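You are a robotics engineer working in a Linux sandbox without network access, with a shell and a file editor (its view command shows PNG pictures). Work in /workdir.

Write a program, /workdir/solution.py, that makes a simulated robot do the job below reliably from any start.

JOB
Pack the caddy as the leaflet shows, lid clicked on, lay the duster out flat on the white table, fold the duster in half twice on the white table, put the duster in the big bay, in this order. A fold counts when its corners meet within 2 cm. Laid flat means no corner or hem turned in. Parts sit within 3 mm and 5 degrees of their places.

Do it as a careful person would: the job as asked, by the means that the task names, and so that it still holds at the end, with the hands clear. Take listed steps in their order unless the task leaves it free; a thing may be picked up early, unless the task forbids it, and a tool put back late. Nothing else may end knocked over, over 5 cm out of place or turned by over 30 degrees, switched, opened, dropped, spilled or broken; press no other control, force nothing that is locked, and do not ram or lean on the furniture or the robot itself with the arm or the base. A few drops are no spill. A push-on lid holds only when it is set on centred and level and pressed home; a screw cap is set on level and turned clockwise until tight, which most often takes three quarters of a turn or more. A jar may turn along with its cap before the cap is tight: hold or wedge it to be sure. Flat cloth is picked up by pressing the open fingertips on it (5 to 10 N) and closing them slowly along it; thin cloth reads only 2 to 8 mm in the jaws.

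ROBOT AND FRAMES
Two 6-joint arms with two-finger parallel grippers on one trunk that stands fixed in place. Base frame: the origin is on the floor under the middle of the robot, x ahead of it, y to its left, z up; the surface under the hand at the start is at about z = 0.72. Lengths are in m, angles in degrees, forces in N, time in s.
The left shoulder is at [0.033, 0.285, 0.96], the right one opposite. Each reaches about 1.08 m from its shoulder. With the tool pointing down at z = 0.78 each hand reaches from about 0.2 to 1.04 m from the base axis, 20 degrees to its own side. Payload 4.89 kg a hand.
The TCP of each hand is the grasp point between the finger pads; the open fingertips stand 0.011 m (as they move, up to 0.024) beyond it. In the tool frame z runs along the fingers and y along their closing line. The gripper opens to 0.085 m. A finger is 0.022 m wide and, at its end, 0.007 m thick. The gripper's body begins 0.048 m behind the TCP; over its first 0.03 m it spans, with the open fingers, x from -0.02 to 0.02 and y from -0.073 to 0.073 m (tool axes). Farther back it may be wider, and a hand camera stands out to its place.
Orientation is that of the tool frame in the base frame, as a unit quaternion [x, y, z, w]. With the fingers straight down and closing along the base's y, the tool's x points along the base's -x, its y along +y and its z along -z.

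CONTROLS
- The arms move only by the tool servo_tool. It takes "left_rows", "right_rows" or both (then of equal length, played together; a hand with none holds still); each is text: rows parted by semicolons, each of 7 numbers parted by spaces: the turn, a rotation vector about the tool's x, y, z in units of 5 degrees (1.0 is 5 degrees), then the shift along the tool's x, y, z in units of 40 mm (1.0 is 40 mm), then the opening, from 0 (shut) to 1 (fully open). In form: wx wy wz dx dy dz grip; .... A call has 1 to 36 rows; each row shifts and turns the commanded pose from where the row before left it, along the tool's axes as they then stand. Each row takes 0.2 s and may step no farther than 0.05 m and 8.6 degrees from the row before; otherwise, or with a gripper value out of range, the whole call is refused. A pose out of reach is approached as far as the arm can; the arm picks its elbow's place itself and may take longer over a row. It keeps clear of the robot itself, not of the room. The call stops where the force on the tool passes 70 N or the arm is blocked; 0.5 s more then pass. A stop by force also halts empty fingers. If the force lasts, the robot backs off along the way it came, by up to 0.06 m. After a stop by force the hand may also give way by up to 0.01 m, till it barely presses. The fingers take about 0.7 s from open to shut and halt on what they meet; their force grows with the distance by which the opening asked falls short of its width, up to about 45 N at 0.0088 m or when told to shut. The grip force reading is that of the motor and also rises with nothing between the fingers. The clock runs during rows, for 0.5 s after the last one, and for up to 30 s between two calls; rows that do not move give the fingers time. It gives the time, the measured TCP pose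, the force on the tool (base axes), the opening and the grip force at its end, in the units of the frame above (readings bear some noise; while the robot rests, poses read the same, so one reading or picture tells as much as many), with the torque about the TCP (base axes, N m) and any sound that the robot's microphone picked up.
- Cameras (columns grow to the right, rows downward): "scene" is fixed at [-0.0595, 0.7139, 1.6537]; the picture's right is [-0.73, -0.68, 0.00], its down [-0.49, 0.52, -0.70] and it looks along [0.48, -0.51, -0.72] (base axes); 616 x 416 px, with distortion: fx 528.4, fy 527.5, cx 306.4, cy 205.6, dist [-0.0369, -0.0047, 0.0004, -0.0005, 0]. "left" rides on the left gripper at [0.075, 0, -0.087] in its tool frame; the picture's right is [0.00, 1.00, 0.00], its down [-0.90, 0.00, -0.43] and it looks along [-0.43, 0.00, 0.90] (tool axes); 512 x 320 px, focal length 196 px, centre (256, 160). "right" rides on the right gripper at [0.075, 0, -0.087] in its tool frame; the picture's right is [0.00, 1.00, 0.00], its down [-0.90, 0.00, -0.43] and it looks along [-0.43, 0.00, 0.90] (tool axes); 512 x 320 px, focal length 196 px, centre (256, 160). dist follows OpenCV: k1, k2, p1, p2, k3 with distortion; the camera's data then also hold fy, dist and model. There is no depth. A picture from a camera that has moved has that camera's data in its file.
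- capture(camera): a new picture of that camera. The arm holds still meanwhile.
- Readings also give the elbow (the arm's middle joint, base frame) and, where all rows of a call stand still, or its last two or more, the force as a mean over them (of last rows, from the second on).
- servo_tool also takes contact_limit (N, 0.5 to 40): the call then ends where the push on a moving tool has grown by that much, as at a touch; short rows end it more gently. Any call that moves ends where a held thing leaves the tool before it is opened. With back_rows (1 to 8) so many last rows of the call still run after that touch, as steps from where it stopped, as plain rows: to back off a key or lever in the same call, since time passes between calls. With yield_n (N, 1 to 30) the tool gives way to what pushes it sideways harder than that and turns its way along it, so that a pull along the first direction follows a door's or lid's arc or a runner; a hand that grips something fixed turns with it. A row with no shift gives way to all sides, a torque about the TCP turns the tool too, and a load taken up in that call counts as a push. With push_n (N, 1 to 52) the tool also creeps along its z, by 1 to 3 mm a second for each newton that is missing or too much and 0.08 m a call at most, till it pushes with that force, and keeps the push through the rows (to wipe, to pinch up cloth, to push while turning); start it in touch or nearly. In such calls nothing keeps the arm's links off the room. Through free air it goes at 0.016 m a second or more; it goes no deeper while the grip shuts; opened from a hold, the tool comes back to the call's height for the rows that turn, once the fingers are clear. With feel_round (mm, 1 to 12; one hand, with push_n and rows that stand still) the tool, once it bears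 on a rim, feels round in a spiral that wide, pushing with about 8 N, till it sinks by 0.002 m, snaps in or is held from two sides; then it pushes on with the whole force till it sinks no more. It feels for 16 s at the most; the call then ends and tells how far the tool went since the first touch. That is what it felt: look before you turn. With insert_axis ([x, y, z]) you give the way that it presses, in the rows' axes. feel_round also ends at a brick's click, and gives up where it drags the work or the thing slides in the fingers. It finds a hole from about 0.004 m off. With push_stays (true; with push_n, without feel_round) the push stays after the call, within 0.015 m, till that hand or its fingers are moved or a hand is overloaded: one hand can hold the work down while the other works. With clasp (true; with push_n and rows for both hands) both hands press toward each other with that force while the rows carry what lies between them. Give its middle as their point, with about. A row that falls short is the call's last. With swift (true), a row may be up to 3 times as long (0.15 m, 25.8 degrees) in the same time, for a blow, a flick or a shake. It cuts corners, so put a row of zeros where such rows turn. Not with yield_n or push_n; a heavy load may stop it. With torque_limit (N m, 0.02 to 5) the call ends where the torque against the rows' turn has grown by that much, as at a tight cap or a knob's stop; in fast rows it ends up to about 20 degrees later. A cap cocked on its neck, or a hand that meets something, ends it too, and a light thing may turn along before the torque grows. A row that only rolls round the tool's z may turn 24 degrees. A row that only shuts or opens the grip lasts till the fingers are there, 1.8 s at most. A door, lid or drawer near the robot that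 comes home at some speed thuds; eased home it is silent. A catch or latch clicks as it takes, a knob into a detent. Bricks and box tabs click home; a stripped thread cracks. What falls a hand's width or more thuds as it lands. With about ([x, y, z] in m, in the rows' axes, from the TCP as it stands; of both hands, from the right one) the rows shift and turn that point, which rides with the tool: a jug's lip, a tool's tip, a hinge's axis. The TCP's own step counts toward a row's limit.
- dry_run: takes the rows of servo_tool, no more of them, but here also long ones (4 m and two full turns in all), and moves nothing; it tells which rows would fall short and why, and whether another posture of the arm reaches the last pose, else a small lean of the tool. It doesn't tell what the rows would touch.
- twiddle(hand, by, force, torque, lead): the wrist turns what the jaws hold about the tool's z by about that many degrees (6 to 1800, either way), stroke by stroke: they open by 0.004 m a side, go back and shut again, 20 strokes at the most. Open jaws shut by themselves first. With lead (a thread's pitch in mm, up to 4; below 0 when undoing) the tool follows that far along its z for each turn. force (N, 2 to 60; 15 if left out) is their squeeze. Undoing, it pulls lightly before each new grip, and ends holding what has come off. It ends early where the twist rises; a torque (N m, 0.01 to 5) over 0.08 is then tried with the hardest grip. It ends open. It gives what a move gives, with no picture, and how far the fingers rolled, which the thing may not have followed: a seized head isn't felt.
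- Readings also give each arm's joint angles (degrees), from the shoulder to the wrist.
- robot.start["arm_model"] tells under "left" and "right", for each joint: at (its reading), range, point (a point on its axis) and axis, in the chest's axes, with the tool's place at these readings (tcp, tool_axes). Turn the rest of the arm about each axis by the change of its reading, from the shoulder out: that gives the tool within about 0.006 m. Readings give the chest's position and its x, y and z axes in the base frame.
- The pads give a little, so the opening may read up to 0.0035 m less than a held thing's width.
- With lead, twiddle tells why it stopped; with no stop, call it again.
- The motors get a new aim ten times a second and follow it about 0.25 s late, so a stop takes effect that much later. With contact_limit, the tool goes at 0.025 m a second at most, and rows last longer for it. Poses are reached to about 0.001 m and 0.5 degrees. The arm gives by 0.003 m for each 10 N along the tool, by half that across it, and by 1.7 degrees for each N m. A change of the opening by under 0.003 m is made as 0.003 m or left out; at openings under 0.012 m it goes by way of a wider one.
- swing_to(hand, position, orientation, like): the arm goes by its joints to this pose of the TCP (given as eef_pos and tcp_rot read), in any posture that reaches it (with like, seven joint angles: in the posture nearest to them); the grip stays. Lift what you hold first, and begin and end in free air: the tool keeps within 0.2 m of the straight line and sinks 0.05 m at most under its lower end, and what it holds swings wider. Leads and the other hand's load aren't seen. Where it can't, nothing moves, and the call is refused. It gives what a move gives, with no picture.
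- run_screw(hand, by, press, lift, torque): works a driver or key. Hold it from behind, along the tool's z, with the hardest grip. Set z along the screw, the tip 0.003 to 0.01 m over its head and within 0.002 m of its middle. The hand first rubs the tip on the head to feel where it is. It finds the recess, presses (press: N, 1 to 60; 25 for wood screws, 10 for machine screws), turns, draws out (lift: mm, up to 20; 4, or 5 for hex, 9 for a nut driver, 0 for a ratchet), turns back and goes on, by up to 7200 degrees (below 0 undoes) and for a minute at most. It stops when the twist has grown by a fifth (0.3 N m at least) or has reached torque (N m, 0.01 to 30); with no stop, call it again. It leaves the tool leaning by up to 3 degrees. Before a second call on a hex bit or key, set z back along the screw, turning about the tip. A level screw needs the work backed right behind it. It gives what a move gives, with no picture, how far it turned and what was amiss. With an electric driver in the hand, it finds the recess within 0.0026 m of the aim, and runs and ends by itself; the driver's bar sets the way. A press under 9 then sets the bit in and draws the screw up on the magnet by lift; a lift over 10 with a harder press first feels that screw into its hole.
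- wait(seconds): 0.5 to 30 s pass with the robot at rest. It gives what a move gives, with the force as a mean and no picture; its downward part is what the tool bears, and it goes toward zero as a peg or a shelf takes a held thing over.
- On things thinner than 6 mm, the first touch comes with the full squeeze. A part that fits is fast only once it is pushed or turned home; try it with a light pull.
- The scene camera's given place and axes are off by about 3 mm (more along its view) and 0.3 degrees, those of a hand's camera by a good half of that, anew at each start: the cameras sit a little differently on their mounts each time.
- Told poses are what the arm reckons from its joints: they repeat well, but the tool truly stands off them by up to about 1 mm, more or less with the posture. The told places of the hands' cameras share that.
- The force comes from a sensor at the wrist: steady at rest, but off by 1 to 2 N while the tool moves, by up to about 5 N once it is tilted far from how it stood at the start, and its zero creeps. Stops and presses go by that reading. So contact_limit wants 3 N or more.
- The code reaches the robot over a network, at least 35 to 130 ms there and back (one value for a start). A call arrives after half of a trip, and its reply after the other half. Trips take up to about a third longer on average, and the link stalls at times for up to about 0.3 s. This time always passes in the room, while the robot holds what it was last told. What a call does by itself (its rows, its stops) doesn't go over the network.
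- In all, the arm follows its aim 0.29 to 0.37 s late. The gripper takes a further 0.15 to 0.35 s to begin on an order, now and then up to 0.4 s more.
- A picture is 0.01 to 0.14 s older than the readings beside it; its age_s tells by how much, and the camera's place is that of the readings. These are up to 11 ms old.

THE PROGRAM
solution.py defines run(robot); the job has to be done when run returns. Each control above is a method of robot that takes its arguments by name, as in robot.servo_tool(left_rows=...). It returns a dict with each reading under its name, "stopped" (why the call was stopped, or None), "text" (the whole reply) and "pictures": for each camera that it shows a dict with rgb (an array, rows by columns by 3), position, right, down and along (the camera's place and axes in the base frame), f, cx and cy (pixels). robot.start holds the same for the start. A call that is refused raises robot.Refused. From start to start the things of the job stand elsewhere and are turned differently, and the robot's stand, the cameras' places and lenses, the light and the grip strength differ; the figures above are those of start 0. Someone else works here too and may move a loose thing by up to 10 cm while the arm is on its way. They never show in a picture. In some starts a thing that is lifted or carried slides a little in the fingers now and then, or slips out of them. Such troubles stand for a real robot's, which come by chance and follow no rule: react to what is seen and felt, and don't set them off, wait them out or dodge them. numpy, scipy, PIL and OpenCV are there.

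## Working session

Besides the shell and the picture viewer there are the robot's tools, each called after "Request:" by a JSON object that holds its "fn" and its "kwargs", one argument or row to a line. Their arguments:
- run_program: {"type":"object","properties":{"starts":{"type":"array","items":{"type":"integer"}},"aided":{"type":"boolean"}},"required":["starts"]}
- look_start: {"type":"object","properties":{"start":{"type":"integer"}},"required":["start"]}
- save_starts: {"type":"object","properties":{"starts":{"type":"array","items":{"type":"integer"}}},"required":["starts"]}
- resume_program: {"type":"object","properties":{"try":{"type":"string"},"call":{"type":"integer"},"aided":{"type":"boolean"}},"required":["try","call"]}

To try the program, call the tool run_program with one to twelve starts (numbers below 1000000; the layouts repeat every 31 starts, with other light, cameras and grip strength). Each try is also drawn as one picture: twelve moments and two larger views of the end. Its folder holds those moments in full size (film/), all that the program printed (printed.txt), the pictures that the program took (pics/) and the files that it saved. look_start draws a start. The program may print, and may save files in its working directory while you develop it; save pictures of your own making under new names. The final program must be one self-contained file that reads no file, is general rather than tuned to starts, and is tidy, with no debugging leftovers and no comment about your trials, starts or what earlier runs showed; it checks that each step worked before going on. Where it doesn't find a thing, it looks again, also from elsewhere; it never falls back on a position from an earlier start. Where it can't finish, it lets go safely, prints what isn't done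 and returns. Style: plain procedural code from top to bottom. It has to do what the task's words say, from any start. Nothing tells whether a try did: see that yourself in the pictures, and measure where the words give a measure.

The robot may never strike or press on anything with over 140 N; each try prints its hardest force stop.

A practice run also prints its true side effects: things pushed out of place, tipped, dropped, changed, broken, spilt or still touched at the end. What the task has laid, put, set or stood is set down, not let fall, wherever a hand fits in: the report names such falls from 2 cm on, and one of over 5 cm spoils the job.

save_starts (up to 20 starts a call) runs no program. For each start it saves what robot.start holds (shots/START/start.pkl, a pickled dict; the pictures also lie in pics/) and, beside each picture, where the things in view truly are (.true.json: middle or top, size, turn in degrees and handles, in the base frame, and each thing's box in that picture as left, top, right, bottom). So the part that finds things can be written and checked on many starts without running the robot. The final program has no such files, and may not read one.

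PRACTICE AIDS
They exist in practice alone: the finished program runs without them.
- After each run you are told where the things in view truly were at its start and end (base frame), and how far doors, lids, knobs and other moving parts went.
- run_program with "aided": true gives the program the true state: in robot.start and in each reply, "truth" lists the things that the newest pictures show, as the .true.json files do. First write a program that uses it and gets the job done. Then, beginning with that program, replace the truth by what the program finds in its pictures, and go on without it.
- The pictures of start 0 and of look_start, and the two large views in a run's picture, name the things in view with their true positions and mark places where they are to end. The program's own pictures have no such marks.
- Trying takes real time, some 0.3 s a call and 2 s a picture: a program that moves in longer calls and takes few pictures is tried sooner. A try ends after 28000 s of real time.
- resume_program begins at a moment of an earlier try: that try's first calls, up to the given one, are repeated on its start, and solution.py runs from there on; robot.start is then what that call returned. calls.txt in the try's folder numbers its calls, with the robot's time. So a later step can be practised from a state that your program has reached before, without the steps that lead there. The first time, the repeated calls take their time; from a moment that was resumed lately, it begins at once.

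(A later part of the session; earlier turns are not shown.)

Request:
{"fn": "run_program", "kwargs": {
  "starts": [124,125,126,127,131,133,137,140,148,149],
  "aided": true
}}

```text
start 124: the program ran to its end; ended at 543 s after 239 calls; force stops 1, the hardest at 70 N; side effects: none; picture: runs/017_start124/film.png
truly, at the start (base frame, m): little wax tin middle [0.292, 0.03, 0.736], turned 120.0 degrees; cork block middle [0.388, 0.03, 0.735], turned -6.0 degrees; dark filler stick middle [0.547, 0.043, 0.755], turned -90.0 degrees; wax brush middle [0.497, 0.043, 0.767], turned -90.0 degrees; red wax lid middle [0.557, -0.063, 0.725], turned 7.0 degrees; duster middle [0.465, -0.226, 0.744], its own corners [[0.505, -0.272, 0.721], [0.454, -0.365, 0.721], [0.537, -0.259, 0.735], [0.399, -0.083, 0.721]], 21% lying open; white table top [0.517, -0.06, 0.72], turned -90.0 degrees; big bay top [0.444, 0.21, 0.725], turned -90.0 degrees; caddy leaflet middle [0.718, 0.28, 0.853], turned -92.0 degrees; polishing caddy middle [0.408, 0.21, 0.734], turned -90.0 degrees; brush holder middle [0.522, 0.043, 0.73], turned -90.0 degrees
truly, at the end (base frame, m): little wax tin middle [0.296, 0.278, 0.742], turned 100.0 degrees; cork block middle [0.296, 0.216, 0.741], turned -90.0 degrees; dark filler stick middle [0.295, 0.166, 0.756], turned 180.0 degrees; wax brush middle [0.295, 0.125, 0.768], turned -110.0 degrees; red wax lid middle [0.296, 0.278, 0.758], turned -13.0 degrees; duster middle [0.485, -0.163, 0.722], its own corners [[0.644, -0.325, 0.728], [0.337, -0.308, 0.721], [0.331, -0.009, 0.721], [0.646, -0.009, 0.724]], 96% lying open; white table top [0.517, -0.06, 0.72], turned -90.0 degrees; big bay top [0.446, 0.208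, 0.725], turned -90.0 degrees; brush holder middle [0.522, 0.043, 0.73], turned -90.0 degrees; polishing caddy middle [0.41, 0.208, 0.734], turned -90.0 degrees
<run_path>.Trouble: the duster would not lie flat

start 125: the program ran to its end; ended at 550 s after 245 calls; force stops 0; side effects: none; picture: runs/017_start125/film.png
truly, at the start (base frame, m): little wax tin middle [0.442, 0.018, 0.736], turned 42.0 degrees; cork block middle [0.64, -0.016, 0.735], turned 15.0 degrees; dark filler stick middle [0.754, 0.097, 0.755], turned -88.0 degrees; wax brush middle [0.704, 0.095, 0.767], turned -88.0 degrees; red wax lid middle [0.556, 0.032, 0.725], turned -164.0 degrees; duster middle [0.57, -0.231, 0.751], its own corners [[0.625, -0.229, 0.721], [0.617, -0.347, 0.721], [0.642, -0.242, 0.735], [0.513, -0.122, 0.721]], 17% lying open; white table top [0.667, -0.01, 0.72], turned -90.0 degrees; big bay top [0.594, 0.26, 0.725], turned -90.0 degrees; caddy leaflet middle [0.848, 0.357, 0.853], turned -86.0 degrees; polishing caddy middle [0.558, 0.26, 0.734], turned -90.0 degrees; brush holder middle [0.729, 0.096, 0.73], turned -88.0 degrees
truly, at the end (base frame, m): little wax tin middle [0.442, 0.329, 0.742], turned 23.0 degrees; cork block middle [0.441, 0.267, 0.741], turned -90.0 degrees; dark filler stick middle [0.441, 0.218, 0.756], turned 180.0 degrees; wax brush middle [0.442, 0.177, 0.768], turned -108.0 degrees; red wax lid middle [0.442, 0.329, 0.758], turned 177.0 degrees; duster middle [0.584, -0.127, 0.728], its own corners [[0.644, -0.029, 0.721], [0.649, -0.045, 0.727], [0.69, -0.114, 0.721], [0.644, -0.114, 0.721]], 29% lying open; white table top [0.667, -0.01, 0.72], turned -90.0 degrees; big bay top [0.593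, 0.26, 0.725], turned -90.0 degrees; polishing caddy middle [0.557, 0.26, 0.734], turned -90.0 degrees; brush holder middle [0.729, 0.096, 0.73], turned -88.0 degrees
<run_path>.Trouble: the folded duster is out of reach

start 126: the program ran to its end; ended at 571 s after 252 calls; force stops 0; side effects: none; picture: runs/017_start126/film.png
truly, at the start (base frame, m): little wax tin middle [0.422, 0.07, 0.736], turned -107.0 degrees; cork block middle [0.63, 0.014, 0.735], turned -127.0 degrees; dark filler stick middle [0.692, 0.105, 0.755], turned -95.0 degrees; wax brush middle [0.642, 0.109, 0.767], turned -95.0 degrees; red wax lid middle [0.546, 0.09, 0.725], turned -95.0 degrees; duster middle [0.549, -0.238, 0.745], its own corners [[0.614, -0.241, 0.722], [0.565, -0.352, 0.721], [0.602, -0.243, 0.773], [0.505, -0.115, 0.721]], 21% lying open; white table top [0.667, -0.01, 0.72], turned -90.0 degrees; big bay top [0.594, 0.26, 0.725], turned -90.0 degrees; caddy leaflet middle [0.868, 0.345, 0.853], turned -87.0 degrees; polishing caddy middle [0.558, 0.26, 0.734], turned -90.0 degrees; brush holder middle [0.667, 0.107, 0.73], turned -95.0 degrees
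truly, at the end (base frame, m): little wax tin middle [0.447, 0.33, 0.742], turned -124.0 degrees; cork block middle [0.445, 0.267, 0.741], turned -90.0 degrees; dark filler stick middle [0.445, 0.219, 0.756], turned 180.0 degrees; wax brush middle [0.446, 0.178, 0.768], turned -116.0 degrees; red wax lid middle [0.447, 0.33, 0.758], turned -115.0 degrees; duster middle [0.56, -0.112, 0.722], its own corners [[0.406, -0.274, 0.721], [0.393, 0.044, 0.721], [0.718, 0.06, 0.721], [0.715, -0.262, 0.721]], 96% lying open; white table top [0.667, -0.01, 0.72], turned -90.0 degrees; big bay top [0.597, 0.26, 0.725], turned -90.0 degrees; brush holder middle [0.669, 0.118, 0.73], turned -82.0 degrees; polishing caddy middle [0.561, 0.26, 0.734], turned -90.0 degrees; caddy leaflet middle [0.868, 0.345, 0.853], turned -87.0 degrees
<run_path>.Trouble: the duster would not lie flat

start 127: the program ran to its end; ended at 460 s after 199 calls; force stops 0; side effects: none; picture: runs/017_start127/film.png
truly, at the start (base frame, m): little wax tin middle [0.571, 0.244, 0.736], turned -88.0 degrees; cork block middle [0.653, 0.251, 0.735], turned 77.0 degrees; dark filler stick middle [0.884, 0.192, 0.755], turned -56.0 degrees; wax brush middle [0.843, 0.164, 0.767], turned -56.0 degrees; red wax lid middle [0.675, 0.168, 0.725], turned 48.0 degrees; duster middle [0.675, -0.049, 0.745], its own corners [[0.736, -0.051, 0.721], [0.725, -0.161, 0.721], [0.719, -0.049, 0.765], [0.594, 0.073, 0.725]], 18% lying open; white table top [0.817, 0.14, 0.72], turned -90.0 degrees; big bay top [0.744, 0.41, 0.725], turned -90.0 degrees; polishing caddy middle [0.708, 0.41, 0.734], turned -90.0 degrees; brush holder middle [0.864, 0.178, 0.73], turned -56.0 degrees
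truly, at the end (base frame, m): cork block middle [0.595, 0.416, 0.741], turned 89.0 degrees; dark filler stick middle [0.594, 0.366, 0.756], turned 179.0 degrees; wax brush middle [0.595, 0.326, 0.768], turned -78.0 degrees; red wax lid middle [0.596, 0.478, 0.758], turned 26.0 degrees; duster middle [0.711, -0.129, 0.729], its own corners [[0.716, 0.079, 0.722], [0.663, -0.085, 0.733], [0.742, -0.302, 0.721], [0.699, -0.031, 0.739]], 33% lying open; white table top [0.817, 0.14, 0.72], turned -90.0 degrees; big bay top [0.746, 0.408, 0.725], turned -90.0 degrees; upright divider middle [0.753, -0.675, 0.768], turned -90.0 degrees; corner cap middle [0.588, -0.675, 0.739], turned -90.0 degrees; upright divider middle [0.753, -0.725, 0.768], turned -90.0 degrees; corner cap middle [0.588, -0.717, 0.739], turned -90.0 degrees; polishing caddy middle [0.71, 0.408, 0.734], turned -90.0 degrees
<run_path>.Trouble: the duster would not lie flat

start 131: the program ran to its end; ended at 544 s after 248 calls; force stops 0; side effects: wk stand tipped; picture: runs/017_start131/film.png
truly, at the start (base frame, m): little wax tin middle [0.734, 0.097, 0.736], turned 61.0 degrees; cork block middle [0.642, 0.094, 0.735], turned 65.0 degrees; dark filler stick middle [0.901, 0.135, 0.755], turned -94.0 degrees; wax brush middle [0.851, 0.138, 0.767], turned -94.0 degrees; red wax lid middle [0.865, 0.046, 0.725], turned -33.0 degrees; duster middle [0.757, -0.152, 0.744], its own corners [[0.805, -0.179, 0.721], [0.717, -0.244, 0.721], [0.774, -0.134, 0.776], [0.766, -0.041, 0.721]], 19% lying open; white table top [0.867, 0.04, 0.72], turned -90.0 degrees; big bay top [0.794, 0.31, 0.725], turned -90.0 degrees; polishing caddy middle [0.758, 0.31, 0.734], turned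 -90.0 degrees; brush holder middle [0.876, 0.136, 0.73], turned -94.0 degrees
truly, at the end (base frame, m): little wax tin middle [0.645, 0.377, 0.742], turned 59.0 degrees; cork block middle [0.645, 0.315, 0.741], turned 90.0 degrees; dark filler stick middle [0.646, 0.266, 0.756], turned -180.0 degrees; wax brush middle [0.645, 0.225, 0.768], turned -114.0 degrees; red wax lid middle [0.645, 0.377, 0.758], turned -53.0 degrees; duster middle [0.787, -0.089, 0.722], its own corners [[0.639, -0.269, 0.721], [0.616, 0.06, 0.721], [0.916, 0.09, 0.721], [0.911, -0.19, 0.725]], 93% lying open; white table top [0.867, 0.04, 0.72], turned -90.0 degrees; big bay top [0.796, 0.308, 0.725], turned -90.0 degrees; brush holder middle [0.881, 0.132, 0.742], turned -131.0 degrees; polishing caddy middle [0.76, 0.308, 0.734], turned -90.0 degrees; caddy leaflet middle [1.052, 0.405, 0.853], turned -92.0 degrees
<run_path>.Trouble: the duster would not lie flat

start 133: the program ran to its end; ended at 510 s after 235 calls; force stops 0; side effects: none; picture: runs/017_start133/film.png
truly, at the start (base frame, m): little wax tin middle [0.486, 0.102, 0.736], turned -165.0 degrees; cork block middle [0.57, 0.108, 0.735], turned -82.0 degrees; dark filler stick middle [0.724, 0.11, 0.755], turned -72.0 degrees; wax brush middle [0.676, 0.094, 0.767], turned -72.0 degrees; red wax lid middle [0.455, -0.005, 0.725], turned 49.0 degrees; duster middle [0.515, -0.21, 0.745], its own corners [[0.58, -0.203, 0.721], [0.567, -0.315, 0.721], [0.559, -0.193, 0.783], [0.431, -0.117, 0.721]], 23% lying open; white table top [0.667, -0.01, 0.72], turned -90.0 degrees; big bay top [0.594, 0.26, 0.725], turned -90.0 degrees; caddy leaflet middle [0.873, 0.328, 0.853], turned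 -89.0 degrees; polishing caddy middle [0.558, 0.26, 0.734], turned -90.0 degrees; brush holder middle [0.7, 0.102, 0.73], turned -72.0 degrees
truly, at the end (base frame, m): little wax tin middle [0.443, 0.329, 0.742], turned 165.0 degrees; cork block middle [0.443, 0.266, 0.741], turned -90.0 degrees; dark filler stick middle [0.443, 0.216, 0.756], turned 180.0 degrees; wax brush middle [0.443, 0.175, 0.768], turned -92.0 degrees; red wax lid middle [0.444, 0.329, 0.759], turned 28.0 degrees; duster middle [0.577, -0.136, 0.721], its own corners [[0.724, 0.045, 0.721], [0.404, 0.015, 0.721], [0.426, -0.314, 0.721], [0.742, -0.283, 0.722]], 98% lying open; white table top [0.667, -0.01, 0.72], turned -90.0 degrees; big bay top [0.594, 0.259, 0.725], turned -90.0 degrees; brush holder middle [0.7, 0.101, 0.73], turned -72.0 degrees; polishing caddy middle [0.558, 0.259, 0.734], turned -90.0 degrees; caddy leaflet middle [0.873, 0.328, 0.853], turned -89.0 degrees
<run_path>.Trouble: the duster would not lie flat

start 137: the program ran to its end; ended at 527 s after 242 calls; force stops 0; side effects: none; picture: runs/017_start137/film.png
truly, at the start (base frame, m): little wax tin middle [0.407, -0.058, 0.736], turned 60.0 degrees; cork block middle [0.551, 0.048, 0.735], turned 82.0 degrees; dark filler stick middle [0.673, 0.044, 0.755], turned -82.0 degrees; wax brush middle [0.623, 0.037, 0.767], turned -82.0 degrees; red wax lid middle [0.59, -0.051, 0.725], turned 153.0 degrees; duster middle [0.461, -0.231, 0.744], its own corners [[0.506, -0.261, 0.721], [0.442, -0.334, 0.721], [0.481, -0.208, 0.774], [0.446, -0.104, 0.721]], 24% lying open; white table top [0.617, -0.06, 0.72], turned -90.0 degrees; big bay top [0.544, 0.21, 0.725], turned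 -90.0 degrees; polishing caddy middle [0.508, 0.21, 0.734], turned -90.0 degrees; caddy leaflet middle [0.804, 0.307, 0.853], turned -91.0 degrees; brush holder middle [0.648, 0.041, 0.73], turned -82.0 degrees
truly, at the end (base frame, m): cork block middle [0.393, 0.215, 0.741], turned 90.0 degrees; dark filler stick middle [0.392, 0.166, 0.756], turned 180.0 degrees; wax brush middle [0.393, 0.126, 0.768], turned -102.0 degrees; red wax lid middle [0.394, 0.278, 0.758], turned 132.0 degrees; duster middle [0.521, -0.168, 0.722], its own corners [[0.685, -0.008, 0.721], [0.676, -0.332, 0.722], [0.359, -0.334, 0.721], [0.385, -0.015, 0.721]], 96% lying open; big bay top [0.544, 0.208, 0.725], turned -90.0 degrees; polishing caddy middle [0.508, 0.209, 0.734], turned -90.0 degrees; brush holder middle [0.648, 0.041, 0.73], turned -82.0 degrees
<run_path>.Trouble: the duster would not lie flat

start 140: the program ran to its end; ended at 617 s after 257 calls; force stops 0; side effects: none; picture: runs/017_start140/film.png
truly, at the start (base frame, m): little wax tin middle [0.578, 0.037, 0.736], turned -177.0 degrees; cork block middle [0.708, 0.02, 0.735], turned -122.0 degrees; dark filler stick middle [0.86, 0.042, 0.755], turned -70.0 degrees; wax brush middle [0.813, 0.025, 0.767], turned -70.0 degrees; red wax lid middle [0.661, 0.105, 0.725], turned -94.0 degrees; duster middle [0.719, -0.206, 0.743], its own corners [[0.763, -0.252, 0.721], [0.694, -0.304, 0.721], [0.762, -0.173, 0.776], [0.746, -0.117, 0.721]], 18% lying open; white table top [0.817, -0.01, 0.72], turned -90.0 degrees; big bay top [0.744, 0.26, 0.725], turned -90.0 degrees; polishing caddy middle [0.708, 0.26, 0.734], turned -90.0 degrees; caddy leaflet middle [1.015, 0.345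, 0.853], turned -88.0 degrees; brush holder middle [0.837, 0.033, 0.73], turned -70.0 degrees
truly, at the end (base frame, m): little wax tin middle [0.595, 0.331, 0.742], turned 164.0 degrees; cork block middle [0.594, 0.268, 0.741], turned -91.0 degrees; dark filler stick middle [0.594, 0.219, 0.756], turned -180.0 degrees; wax brush middle [0.595, 0.178, 0.768], turned -90.0 degrees; red wax lid middle [0.595, 0.331, 0.758], turned -145.0 degrees; duster middle [0.733, -0.193, 0.722], its own corners [[0.877, -0.365, 0.721], [0.903, -0.054, 0.721], [0.587, -0.041, 0.721], [0.589, -0.31, 0.721]], 92% lying open; big bay top [0.745, 0.261, 0.725], turned -90.0 degrees; brush holder middle [0.837, 0.033, 0.73], turned -70.0 degrees; polishing caddy middle [0.709, 0.261, 0.734], turned -90.0 degrees
<run_path>.Trouble: the duster would not lie flat

start 148: the program ran to its end; ended at 78 s after 53 calls; force stops 0; side effects: wk tin is still touched; picture: runs/017_start148/film.png
truly, at the start (base frame, m): little wax tin middle [0.568, 0.054, 0.736], turned -95.0 degrees; cork block middle [0.707, 0.043, 0.735], turned -112.0 degrees; dark filler stick middle [0.839, -0.007, 0.755], turned -61.0 degrees; wax brush middle [0.795, -0.031, 0.767], turned -61.0 degrees; red wax lid middle [0.578, -0.02, 0.725], turned 2.0 degrees; duster middle [0.71, -0.283, 0.748], its own corners [[0.767, -0.275, 0.724], [0.752, -0.372, 0.721], [0.733, -0.254, 0.776], [0.647, -0.235, 0.725]], 17% lying open; white table top [0.817, -0.06, 0.72], turned -90.0 degrees; big bay top [0.744, 0.21, 0.725], turned -90.0 degrees; polishing caddy middle [0.708, 0.21, 0.734], turned -90.0 degrees; brush holder middle [0.817, -0.019, 0.73], turned -61.0 degrees
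truly, at the end (base frame, m): little wax tin middle [0.593, 0.283, 0.878], turned -116.0 degrees; cork block middle [0.707, 0.043, 0.735], turned -112.0 degrees; dark filler stick middle [0.839, -0.007, 0.755], turned -61.0 degrees; wax brush middle [0.795, -0.031, 0.767], turned -61.0 degrees; red wax lid middle [0.578, -0.02, 0.725], turned 2.0 degrees; duster middle [0.71, -0.283, 0.748], its own corners [[0.767, -0.275, 0.724], [0.752, -0.372, 0.721], [0.733, -0.254, 0.776], [0.647, -0.235, 0.725]], 17% lying open; white table top [0.817, -0.06, 0.72], turned -90.0 degrees; big bay top [0.744, 0.21, 0.725], turned -90.0 degrees; polishing caddy middle [0.708, 0.21, 0.734], turned -90.0 degrees; brush holder middle [0.817, -0.019, 0.73], turned -61.0 degrees; caddy leaflet middle [1.014, 0.282, 0.853], turned -91.0 degrees
<run_path>.Trouble: the caddy does not show clearly

start 149: the program ran to its end; ended at 502 s after 226 calls; force stops 0; side effects: none; picture: runs/017_start149/film.png
truly, at the start (base frame, m): little wax tin middle [0.516, 0.16, 0.736], turned 73.0 degrees; cork block middle [0.437, 0.172, 0.735], turned -123.0 degrees; dark filler stick middle [0.751, 0.16, 0.755], turned -83.0 degrees; wax brush middle [0.701, 0.154, 0.767], turned -83.0 degrees; red wax lid middle [0.41, 0.036, 0.725], turned -102.0 degrees; duster middle [0.605, -0.066, 0.743], its own corners [[0.656, -0.092, 0.724], [0.611, -0.17, 0.721], [0.669, -0.082, 0.721], [0.636, 0.031, 0.721]], 20% lying open; white table top [0.667, 0.09, 0.72], turned -90.0 degrees; big bay top [0.594, 0.36, 0.725], turned -90.0 degrees; polishing caddy middle [0.558, 0.36, 0.734], turned -90.0 degrees; caddy leaflet middle [0.869, 0.422, 0.853], turned -90.0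 degrees; brush holder middle [0.726, 0.157, 0.73], turned -83.0 degrees
truly, at the end (base frame, m): little wax tin middle [0.442, 0.429, 0.742], turned 53.0 degrees; cork block middle [0.443, 0.366, 0.741], turned -90.0 degrees; dark filler stick middle [0.441, 0.318, 0.756], turned 180.0 degrees; wax brush middle [0.442, 0.276, 0.768], turned -104.0 degrees; red wax lid middle [0.442, 0.429, 0.758], turned -123.0 degrees; duster middle [0.564, -0.071, 0.733], its own corners [[0.602, -0.02, 0.721], [0.561, -0.046, 0.746], [0.575, -0.034, 0.73], [0.483, -0.038, 0.721]], 21% lying open; white table top [0.667, 0.09, 0.72], turned -90.0 degrees; big bay top [0.593, 0.359, 0.725], turned -90.0 degrees; brush holder middle [0.726, 0.161, 0.73], turned -85.0 degrees; polishing caddy middle [0.557, 0.359, 0.734], turned -90.0 degrees
<run_path>.Trouble: the duster would not lie flat
```

```bash
cd /workdir && wc -l src/* && cat dev/x4.py dev/wrap.py dev/build.py dev/ed.py
```

```text
  258 src/a_motion.py
  109 src/b_pictures.py
  357 src/c_things.py
  507 src/d_packing.py
   92 src/e_duster_look.py
  370 src/f_duster.py
 1693 total
def meet(tag):
    K = np.array(TRUTH['duster']['own_corners'])
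    log('MEET', tag, sorted(round(length(K[i] - K[j]) * 1000) for i in range(4) for j in range(i)), TRUTH['duster']['lies_open'], TRUTH['duster']['top_z'])
def run(robot):
    global PINCH_ROWS, PINCH_PUSH, PINCH_GAP, SPREAD_PUSH, SPREAD_MORE, CORNER_INSET, SKEW, SLACK, ROUNDS, FOLD_TIP, FOLD_PUSH, BAY_BITE, BAY_TIP
    begin(robot)
    seed = int(robot.start['pictures']['scene']['rgb'].astype(int).sum()); rng = np.random.default_rng(seed)
    PINCH_ROWS = 6; PINCH_PUSH = 8; PINCH_GAP = 0.044; SPREAD_PUSH = 4; SPREAD_MORE = 0.014; CORNER_INSET = 0.008; SLACK = 0.008; ROUNDS = 7; FOLD_TIP = 25.0
    SKEW = int(rng.choice([45, 60])); FOLD_PUSH = 10; BAY_BITE = 0.03; BAY_TIP = 20.0; ROUNDS = 8
    log('PARAMS', SKEW)
    pack_caddy(robot)
    find_work_spot(robot)
    lay_out_flat(robot); sheet = measure_sheet(robot); meet('flat')
    sheet = fold_in_half(robot, sheet, (225, 45, 240, 60, 180, 0), 0.05); meet('fold1')
    sheet = fold_in_half(robot, sheet, (180, 150, 210, 0), 0.056); meet('fold2')
    put_in_bay(robot, sheet); meet('bay')


# ---- development only
import pickle, traceback, time as _time
_log = open('log.txt', 'w')
_views = []
TRUTH = {}
TN = {'tin': 'little wax tin', 'lid': 'red wax lid', 'cork': 'cork block', 'brush': 'wax brush', 'stick': 'dark filler stick', 'caddy': 'polishing caddy', 'holder': 'brush holder'}
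def log(*a):
    print(*[np.round(x, 4).tolist() if isinstance(x, np.ndarray) else (round(x, 4) if isinstance(x, float) else x) for x in a], file=_log, flush=True)
def print_(*a):
    log('PRINT', *a); print(*a)
def log_lay(lay):
    _views[-1]['lay'] = lay
    log('LAY', len(_views) - 1, np.array(lay['note'], float), 'cost', lay['cost'], 'way', lay['way'], 'spin', lay['spin'], *lay['poses'].values())
class Logged:
    def __init__(self, robot):
        self.robot = robot; self.start = robot.start; self.Refused = robot.Refused; self.n = 0
        for t in robot.start.get('truth', []): TRUTH[t['name']] = t
    def __getattr__(self, name):
        def call(**kw):
            r = getattr(self.robot, name)(**kw)
            self.n += 1
            for t in r.get('truth', []): TRUTH[t['name']] = t
            who = '<'.join(f.name for f in traceback.extract_stack()[-2:-7:-1] if f.name not in ('play', 'move', 'go', 'run', '<module>', '_run', 'snap'))
            if name == 'dry_run':
                log('#%d' % self.n, 'dry', r['text'].replace('\n', ' | ')[:260])
            elif name == 'capture':
                d = [t for t in r.get('truth', []) if t['name'] == 'duster']
                log('#%d' % self.n, 'capture', len(_views), kw['camera'], who, *([d[0]['own_corners'], d[0]['lies_open'], d[0]['top_z']] if d else []))
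            else:
                s = ''
                for h in HANDS:
                    if h + '_rows' in kw or (name != 'servo_tool' and h + '_eef_pos' in r):
                        if h + '_eef_pos' not in r: continue
                        p = pose_from_axes(np.array(r[h + '_eef_pos']), Rotation.from_quat(r[h + '_tcp_rot']).as_matrix(), 0)
                        s += ' %s%d[%.4f %.4f %.4f|%.1f %.1f %.1f] F%s w%.4f' % (h[0].upper(), kw.get(h + '_rows', '').count(';') + 1, *p, r[h + '_force'], r[h + '_grip_width'])
                if 'duster' in TRUTH and any(f.name in ('fold_in_half', 'put_in_bay') for f in traceback.extract_stack()) and 'overhead' not in who: s += '\n   K ' + str(np.round(np.array(TRUTH['duster']['own_corners']) * 1000).astype(int).tolist())
                extra = [l for l in r['text'].split('\n') if not l.startswith(('clock', 'left_', 'right_', 'chest', 'left joints', 'right joints'))]
                log('#%d' % self.n, r.get('clock'), who, {k: v for k, v in kw.items() if not k.endswith('_rows')} or '', s, *extra)
            return r
        return call
_snap = snap
def snap(robot, hand):
    v = _snap(robot, hand)
    _views.append({**{k: x for k, x in v.items() if k not in ('colour', 'free', 'rgb')}, 'png': cv2.imencode('.png', v['rgb'])[1], 'truth': dict(TRUTH), 'call': robot.n,
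                   'who': [f.name for f in traceback.extract_stack()[-2:-7:-1]]})
    return v
_run = run
def run(robot):
    try:
        _run(Logged(robot))
    except Exception:
        log(traceback.format_exc()); print(traceback.format_exc().splitlines()[-1][:200])
    finally:
        pickle.dump(_views, open('views.pkl', 'wb'))
import sys,glob
parts=[a for a in sys.argv[1:] if a!='final']
src=sorted(glob.glob('/workdir/src/*.py'))
s=''.join(open(f).read() for f in src)
if 'final' in sys.argv:
    s=''.join(l for l in s.splitlines(True) if not l.rstrip().endswith('# dev'))
else:
    s+=''.join('\n\n'+open(f).read() for f in parts)+open('/workdir/dev/wrap.py').read()
open('/workdir/solution.py','w').write(s)
compile(s,'solution.py','exec')
def sub(f,a,b):
    s=open(f).read(); assert s.count(a)==1,(f,a,s.count(a)); open(f,'w').write(s.replace(a,b))
def cut(f,a,b,new=''):
    s=open(f).read(); i=s.index(a); j=s.index(b,i) if b else len(s); open(f,'w').write(s[:i]+new+s[j:])
A='src/a_motion.py'; B='src/b_pictures.py'; C='src/c_things.py'; D='src/d_packing.py'; E='src/e_duster_look.py'; F='src/f_duster.py'
```

```bash
cd /workdir && cat src/a_motion.py src/b_pictures.py
```

```text
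"""Pack the polishing caddy, then lay out the duster, fold it twice and put it in the big bay."""
import math

import cv2
import numpy as np
from scipy import ndimage
from scipy.optimize import least_squares
from scipy.spatial.transform import Rotation

HANDS = ("left", "right")
SIDE = {"left": 1.0, "right": -1.0}
TABLE_Z = 0.72
FULL_OPEN = 0.085
CAMERA_ON_TOOL = np.array([0.075, 0.0, -0.087])

# What the program knows: the newest readings, what each hand was last told, and what it has seen.
now = {}


class Trouble(Exception):
    """A step that could not be done."""


# ---------------------------------------------------------------- geometry
# A pose is [x, y, z, yaw, lean x, lean y]: the TCP, the turn about the fingers' axis (0: closing
# along the base's y), and the degrees by which the fingers point ahead and to the left of down.

def unit(v):
    v = np.asarray(v, float)
    return v / max(np.linalg.norm(v), 1e-12)


def length(v):
    return float(np.linalg.norm(v))


def heading(v):
    return math.degrees(math.atan2(v[1], v[0]))


def toward(degrees):
    return np.array([math.cos(math.radians(degrees)), math.sin(math.radians(degrees))])


def leftward(v):
    return np.array([-v[1], v[0]])


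def wrap(angle, period=360.0):
    return (angle + period / 2) % period - period / 2


def turn(vector_in_degrees):
    return Rotation.from_rotvec(vector_in_degrees, degrees=True).as_matrix()


def pose(xy, z, yaw=0.0, lean=(0.0, 0.0)):
    return np.array([xy[0], xy[1], z, yaw, lean[0], lean[1]], float)


def raised(p, by):
    return p + [0, 0, by, 0, 0, 0]


def at_height(p, z):
    return raised(p, z - p[2])


def shifted(p, by):
    return p + [by[0], by[1], 0, 0, 0, 0]


def spun(v, degrees):
    v, (c, s) = np.asarray(v, float), toward(degrees)
    return np.stack([c * v[..., 0] - s * v[..., 1], s * v[..., 0] + c * v[..., 1]], -1)


def axes(p):
    return turn([p[5], -p[4], 0]) @ turn([0, 0, p[3]]) @ np.diag([-1.0, 1.0, -1.0])


def pose_from_axes(position, frame, near_yaw):
    z = frame[:, 2]
    lean = unit(z[:2]) * math.degrees(math.atan2(length(z[:2]), -z[2]))
    upright = turn([lean[1], -lean[0], 0]).T @ frame
    return pose(position, position[2], near_yaw + wrap(heading(-upright[:, 0]) - near_yaw), lean)


def tip_length(width):
    """How far the fingertips stand beyond the TCP at an opening; they swing on an arc."""
    return math.sqrt(0.057 ** 2 - (width / 2 - 0.006) ** 2) - 0.0327


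def tips_pose(xy, z, yaw, lean, gap):
    """The pose that puts the lowest edge of the fingertips at height z over xy."""
    p = pose(xy, z, yaw, lean)
    frame = axes(p)
    p[:3] -= frame[:, 2] * tip_length(gap)
    return raised(p, 0.011 * abs(frame[2, 0]) + (gap / 2 + 0.007) * abs(frame[2, 1]))


def arm_stretch(hand, p):
    """For a pose: how far the wrist is from the shoulder, and the angle of the last joint."""
    frame = axes(p)
    wrist = p[:3] - 0.242 * frame[:, 2] - now["shoulder"][hand]
    offset = math.degrees(math.asin(min(1.0, 0.134 / length(wrist[:2]))))
    ahead = toward(heading(wrist) + SIDE[hand] * offset)
    across = np.append(leftward(ahead), 0.0)
    link = unit(np.cross(frame[:, 2], across))
    inner = wrist - 0.1 * link
    roll = math.degrees(math.atan2(-link @ frame[:, 1], -link @ frame[:, 0]))
    rough = p[3] - heading(ahead)
    return math.hypot(inner[:2] @ ahead, inner[2]), rough + wrap(roll - rough)


def reachable(hand, p):
    stretch, roll = arm_stretch(hand, p)
    return 0.165 < stretch < 0.805 and abs(roll) < 168


def outward(hand, p):
    return unit(p[:2] - now["shoulder"][hand][:2])


def leaned_to_reach(hand, p):
    """The pose, with the fingers pointing away from the shoulder or toward it as far as is needed to reach it."""
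    way = outward(hand, p) * (1 if arm_stretch(hand, p)[0] > 0.5 else -1)
    for extra in range(0, 46, 3):
        leaned = np.concatenate([p[:4], p[4:] + extra * way])
        if 0.16 < arm_stretch(hand, leaned)[0] < 0.8:
            break
    return leaned


def level_poses(hand, xy, z, yaw, gap, lean=(0.0, 0.0), most=30):
    """The poses in reach that have both fingertips level over xy, the most upright first."""
    for extra in sorted(range(-most, most + 1, 5), key=abs):
        p = tips_pose(xy, z, yaw, np.array(lean) + toward(yaw) * extra, gap)
        if reachable(hand, p):
            yield p


def level_pose(hand, xy, z, yaw, gap, lean=(0.0, 0.0)):
    return next(level_poses(hand, xy, z, yaw, gap, lean), None)


def rest_pose(hand):
    return pose([0.45, 0.45 if hand == "left" else -0.57], 1.08)


# ---------------------------------------------------------------- moving

def note(reply):
    now.update({key: value for key, value in reply.items() if key != "pictures"})
    now["clicks"] += sum(sound in line for line in reply.get("text", "").splitlines() if line.startswith("heard")
                         for sound in ("snap", "click"))
    return reply


def where(hand):
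    frame = Rotation.from_quat(now[hand + "_tcp_rot"]).as_matrix()
    return pose_from_axes(np.array(now[hand + "_eef_pos"]), frame, now["yaw"][hand])


def tips(hand):
    p = where(hand)
    return p[:3] + axes(p)[:, 2] * tip_length(width(hand))


def width(hand):
    return now[hand + "_grip_width"]


def force(hand):
    return np.array(now[hand + "_force"])


def row_text(a, b, opening):
    frame = axes(a)
    spin = Rotation.from_matrix(frame.T @ axes(b)).as_rotvec(degrees=True) / 5
    shift = frame.T @ (b[:3] - a[:3]) / 0.04
    return " ".join("%.5f" % v for v in (*spin, *shift, min(1.0, max(0.0, opening / FULL_OPEN))))


def play(robot, paths, **options):
    """Play, for each hand, a list of (pose, opening), one a row. Gives why it stopped, or None."""
    count = len(next(iter(paths.values())))
    last = {hand: where(hand) for hand in paths}
    for first in range(0, count, 36):
        rows = {}
        for hand, path in paths.items():
            texts = []
            for p, opening in path[first:first + 36]:
                texts.append(row_text(last[hand], p, opening))
                last[hand], now["opening"][hand] = p, opening
            rows[hand + "_rows"] = ";".join(texts)
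        reply = note(robot.servo_tool(**rows, **options))
        for hand in paths:
            now["yaw"][hand] = (now["yaw"][hand] + last[hand][3]) / 2
            now["yaw"][hand] = where(hand)[3]
        if reply["stopped"]:
            return reply["stopped"]
    return None


def move(robot, routes, speed=0.22, rest=0, opening=None, **options):
    """Move the hands together through their lists of poses, with a soft start and end."""
    routes = {hand: np.vstack([where(hand), route]) for hand, route in routes.items()}
    cost = np.zeros(len(next(iter(routes.values()))) - 1)
    for route in routes.values():
        legs = np.diff(route, axis=0)
        turning = np.abs(legs[:, 3]) + np.linalg.norm(legs[:, 4:], axis=1)
        cost = np.maximum(cost, np.maximum(np.linalg.norm(legs[:, :3], axis=1) / (0.2 * speed), turning / 8.3))
    marks = np.concatenate([[0.0], np.cumsum(cost + 1e-6)])
    strides = np.ones(max(1, math.ceil(marks[-1])))
    if marks[-1] > 2:
        strides = np.concatenate([[0.5], strides[1:], [0.5]])
    times = np.cumsum(np.concatenate([strides, np.zeros(rest)])) / strides.sum() * marks[-1]
    paths = {}
    for hand, route in routes.items():
        gap = now["opening"][hand] if opening is None else opening
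        paths[hand] = [(p, gap) for p in np.stack([np.interp(times, marks, c) for c in route.T], 1)]
    return play(robot, paths, **options)


def miss(hand, p):
    """How far the hand is from a pose, with 1 degree counted as 1 mm."""
    error = where(hand) - p
    return max(length(error[:3]), length(error[3:]) / 1000)


def go(robot, routes, **options):
    """Move through free air and make sure that the hands got there."""
    stopped = move(robot, routes, **options)
    ends = {hand: np.atleast_2d(route)[-1] for hand, route in routes.items()}
    if not stopped and any(miss(hand, end) > 0.006 for hand, end in ends.items()):
        stopped = move(robot, ends, **{**options, "rest": 1})
    if stopped or any(miss(hand, end) > 0.008 for hand, end in ends.items()):
        raise Trouble("the arm did not get where it was sent" + (" (%s)" % stopped if stopped else ""))


def set_jaws(robot, hands, opening, rows=1, **options):
    paths = {}
    for hand in hands:
        gaps = np.linspace(min(width(hand), FULL_OPEN), opening, rows + 1)[1:]
        paths[hand] = [(where(hand), gap) for gap in gaps]
    return play(robot, paths, **options)


def begin(robot):
    now.clear()
    now.update({"clicks": 0, "places": {}, "feet": {}, "in holder": {"brush", "stick"}, "packed": [], "jaws off": 0.0})
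    note(robot.start)
    now["mount"] = {hand: np.zeros(6) for hand in HANDS}
    now["yaw"] = {hand: 0.0 for hand in HANDS}
    now["opening"] = {hand: FULL_OPEN for hand in HANDS}
    chest = np.array(robot.start["chest position"])
    now["shoulder"] = {hand: chest + [0.06, 0.42 * SIDE[hand], 0.0] for hand in HANDS}


# ---------------------------------------------------------------- pictures

def snap(robot, hand):
    """A picture from a hand's camera, with the hand's pose and a mask of what its gripper leaves free."""
    view = dict(robot.capture(camera=hand)["pictures"][hand])
    view["hand"], view["pose"], view["width"] = hand, where(hand), width(hand)
    view = remounted(view, now["mount"][hand])
    view["free"] = gripper_free(view)
    view["colour"] = balanced(view)
    return view


def remounted(view, error):
    """The view from a camera that sits off by this shift (m) and turn (degrees) in its own axes."""
    frame = np.stack([view["right"], view["down"], view["along"]], 1).astype(float)
    right, down, along = (frame @ turn(error[3:])).T
    return dict(view, position=view["position"] + frame @ error[:3], right=right, down=down, along=along)


def gripper_free(view):
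    """Where in a hand's picture the gripper itself is not."""
    rows, columns = view["rgb"].shape[:2]
    half = view["width"] / 2
    reach = tip_length(view["width"])
    hidden = np.zeros((rows, columns), np.uint8)
    frame, tcp = axes(view["pose"]), view["pose"][:3]
    pad = [(x, y, z) for x in (-0.014, 0.014) for y in (half - 0.002, half + 0.011) for z in (reach + 0.003, -0.02)]
    link = [(x, y, z) for x in (-0.016, 0.018) for y, z in ((half - 0.003, reach - 0.03), (half + 0.022, reach - 0.026),
                                                           (0.075, -0.06), (0.012, -0.055))]
    body = [(x, y, z) for x in (-0.03, 0.022) for y in (0.0, 0.045) for z in (-0.046, -0.06)]
    for part in (pad, link, body):
        for side in (-1, 1):
            points = project(view, tcp + (np.array(part) * [1, side, 1]) @ frame.T)
            cv2.fillConvexPoly(hidden, cv2.convexHull(np.round(points).astype(np.int32)), 1)
    return hidden == 0


def balanced(view):
    """The picture's colours, scaled so that the white table reads about (1, 1, 1)."""
    rgb = view["rgb"].astype(np.float32)
    pixels = rgb[view["free"]][::7]
    red, green, blue = pixels.T
    total = red + green + blue + 1
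    pale = (np.abs((red - blue) / total - 0.04) < 0.085) & (np.abs((2 * green - red - blue) / total) < 0.05) & (blue > 70)
    if pale.mean() > 0.1:
        now["white", view["hand"]] = np.median(pixels[pale], axis=0)
    return rgb / now.get(("white", view["hand"]), np.float32([195, 183, 170]))


def project(view, points):
    """The pixels (column, row) at which points of the base frame show."""
    d = np.asarray(points, float) - view["position"]
    depth = np.maximum(d @ view["along"], 1e-3)
    return np.stack([view["f"] * (d @ view["right"]) / depth + view["cx"] - 0.5,
                     view["f"] * (d @ view["down"]) / depth + view["cy"] - 0.5], -1)


def on_level(view, pixels, z):
    """The points at height z that show at these pixels."""
    pixels = np.asarray(pixels, float)
    rays = (view["along"] + (pixels[..., :1] + 0.5 - view["cx"]) / view["f"] * view["right"]
            + (pixels[..., 1:] + 0.5 - view["cy"]) / view["f"] * view["down"])
    return view["position"] + rays * (z - view["position"][2]) / np.minimum(rays[..., 2:], -1e-3)


def make_grid(low, high, cell):
    """A map of the table: rows run along x and columns along y."""
    shape = np.ceil((np.array(high[:2]) - low[:2]) / cell).astype(int)
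    return {"low": np.array(low[:2], float), "cell": cell, "shape": tuple(shape)}


def grid_places(grid, cells=None):
    cells = np.moveaxis(np.indices(grid["shape"]), 0, -1) if cells is None else np.asarray(cells, float)
    return grid["low"] + cells * grid["cell"]


def grid_sample(grid, values, places, outside=0.0):
    cells = (np.asarray(places, float)[..., :2] - grid["low"]) / grid["cell"]
    return ndimage.map_coordinates(values.astype(np.float32), np.moveaxis(np.atleast_2d(cells), -1, 0),
                                   order=1, cval=outside)


def with_height(places, z):
    places = np.asarray(places, float)[..., :2]
    return np.concatenate([places, np.full(places.shape[:-1] + (1,), z)], -1)


def from_above(view, grid, z):
    """A picture redrawn on a map at height z, and the cells that it really shows."""
    pixels = project(view, with_height(grid_places(grid), z)).astype(np.float32)
    colour = cv2.remap(view["colour"], pixels[..., 0], pixels[..., 1], cv2.INTER_LINEAR)
    seen = cv2.remap(view["free"].astype(np.float32), pixels[..., 0], pixels[..., 1], cv2.INTER_LINEAR) > 0.999
    return colour, seen


def viewpoint(hand, target, height, yaw=0.0, slant=0.0):
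    """A pose from which the camera, this high over the target, has it in the picture's clear upper part."""
    ahead = toward(yaw)
    for back in np.arange(0.0, 0.5, 0.03):
        away = unit(np.array(target[:2]) - now["shoulder"][hand][:2])
        camera = np.append(target[:2] - ahead * height * math.tan(math.radians(slant)) - away * back, TABLE_Z + height)
        sight = np.array(target[:2]) - camera[:2]
        p = pose(camera, 0.0, yaw, unit(sight) * math.degrees(math.atan2(length(sight), height)) - 10 * ahead)
        p[:3] = camera - axes(p) @ CAMERA_ON_TOOL
        if arm_stretch(hand, p)[0] < 0.8:
            break
    return p
```

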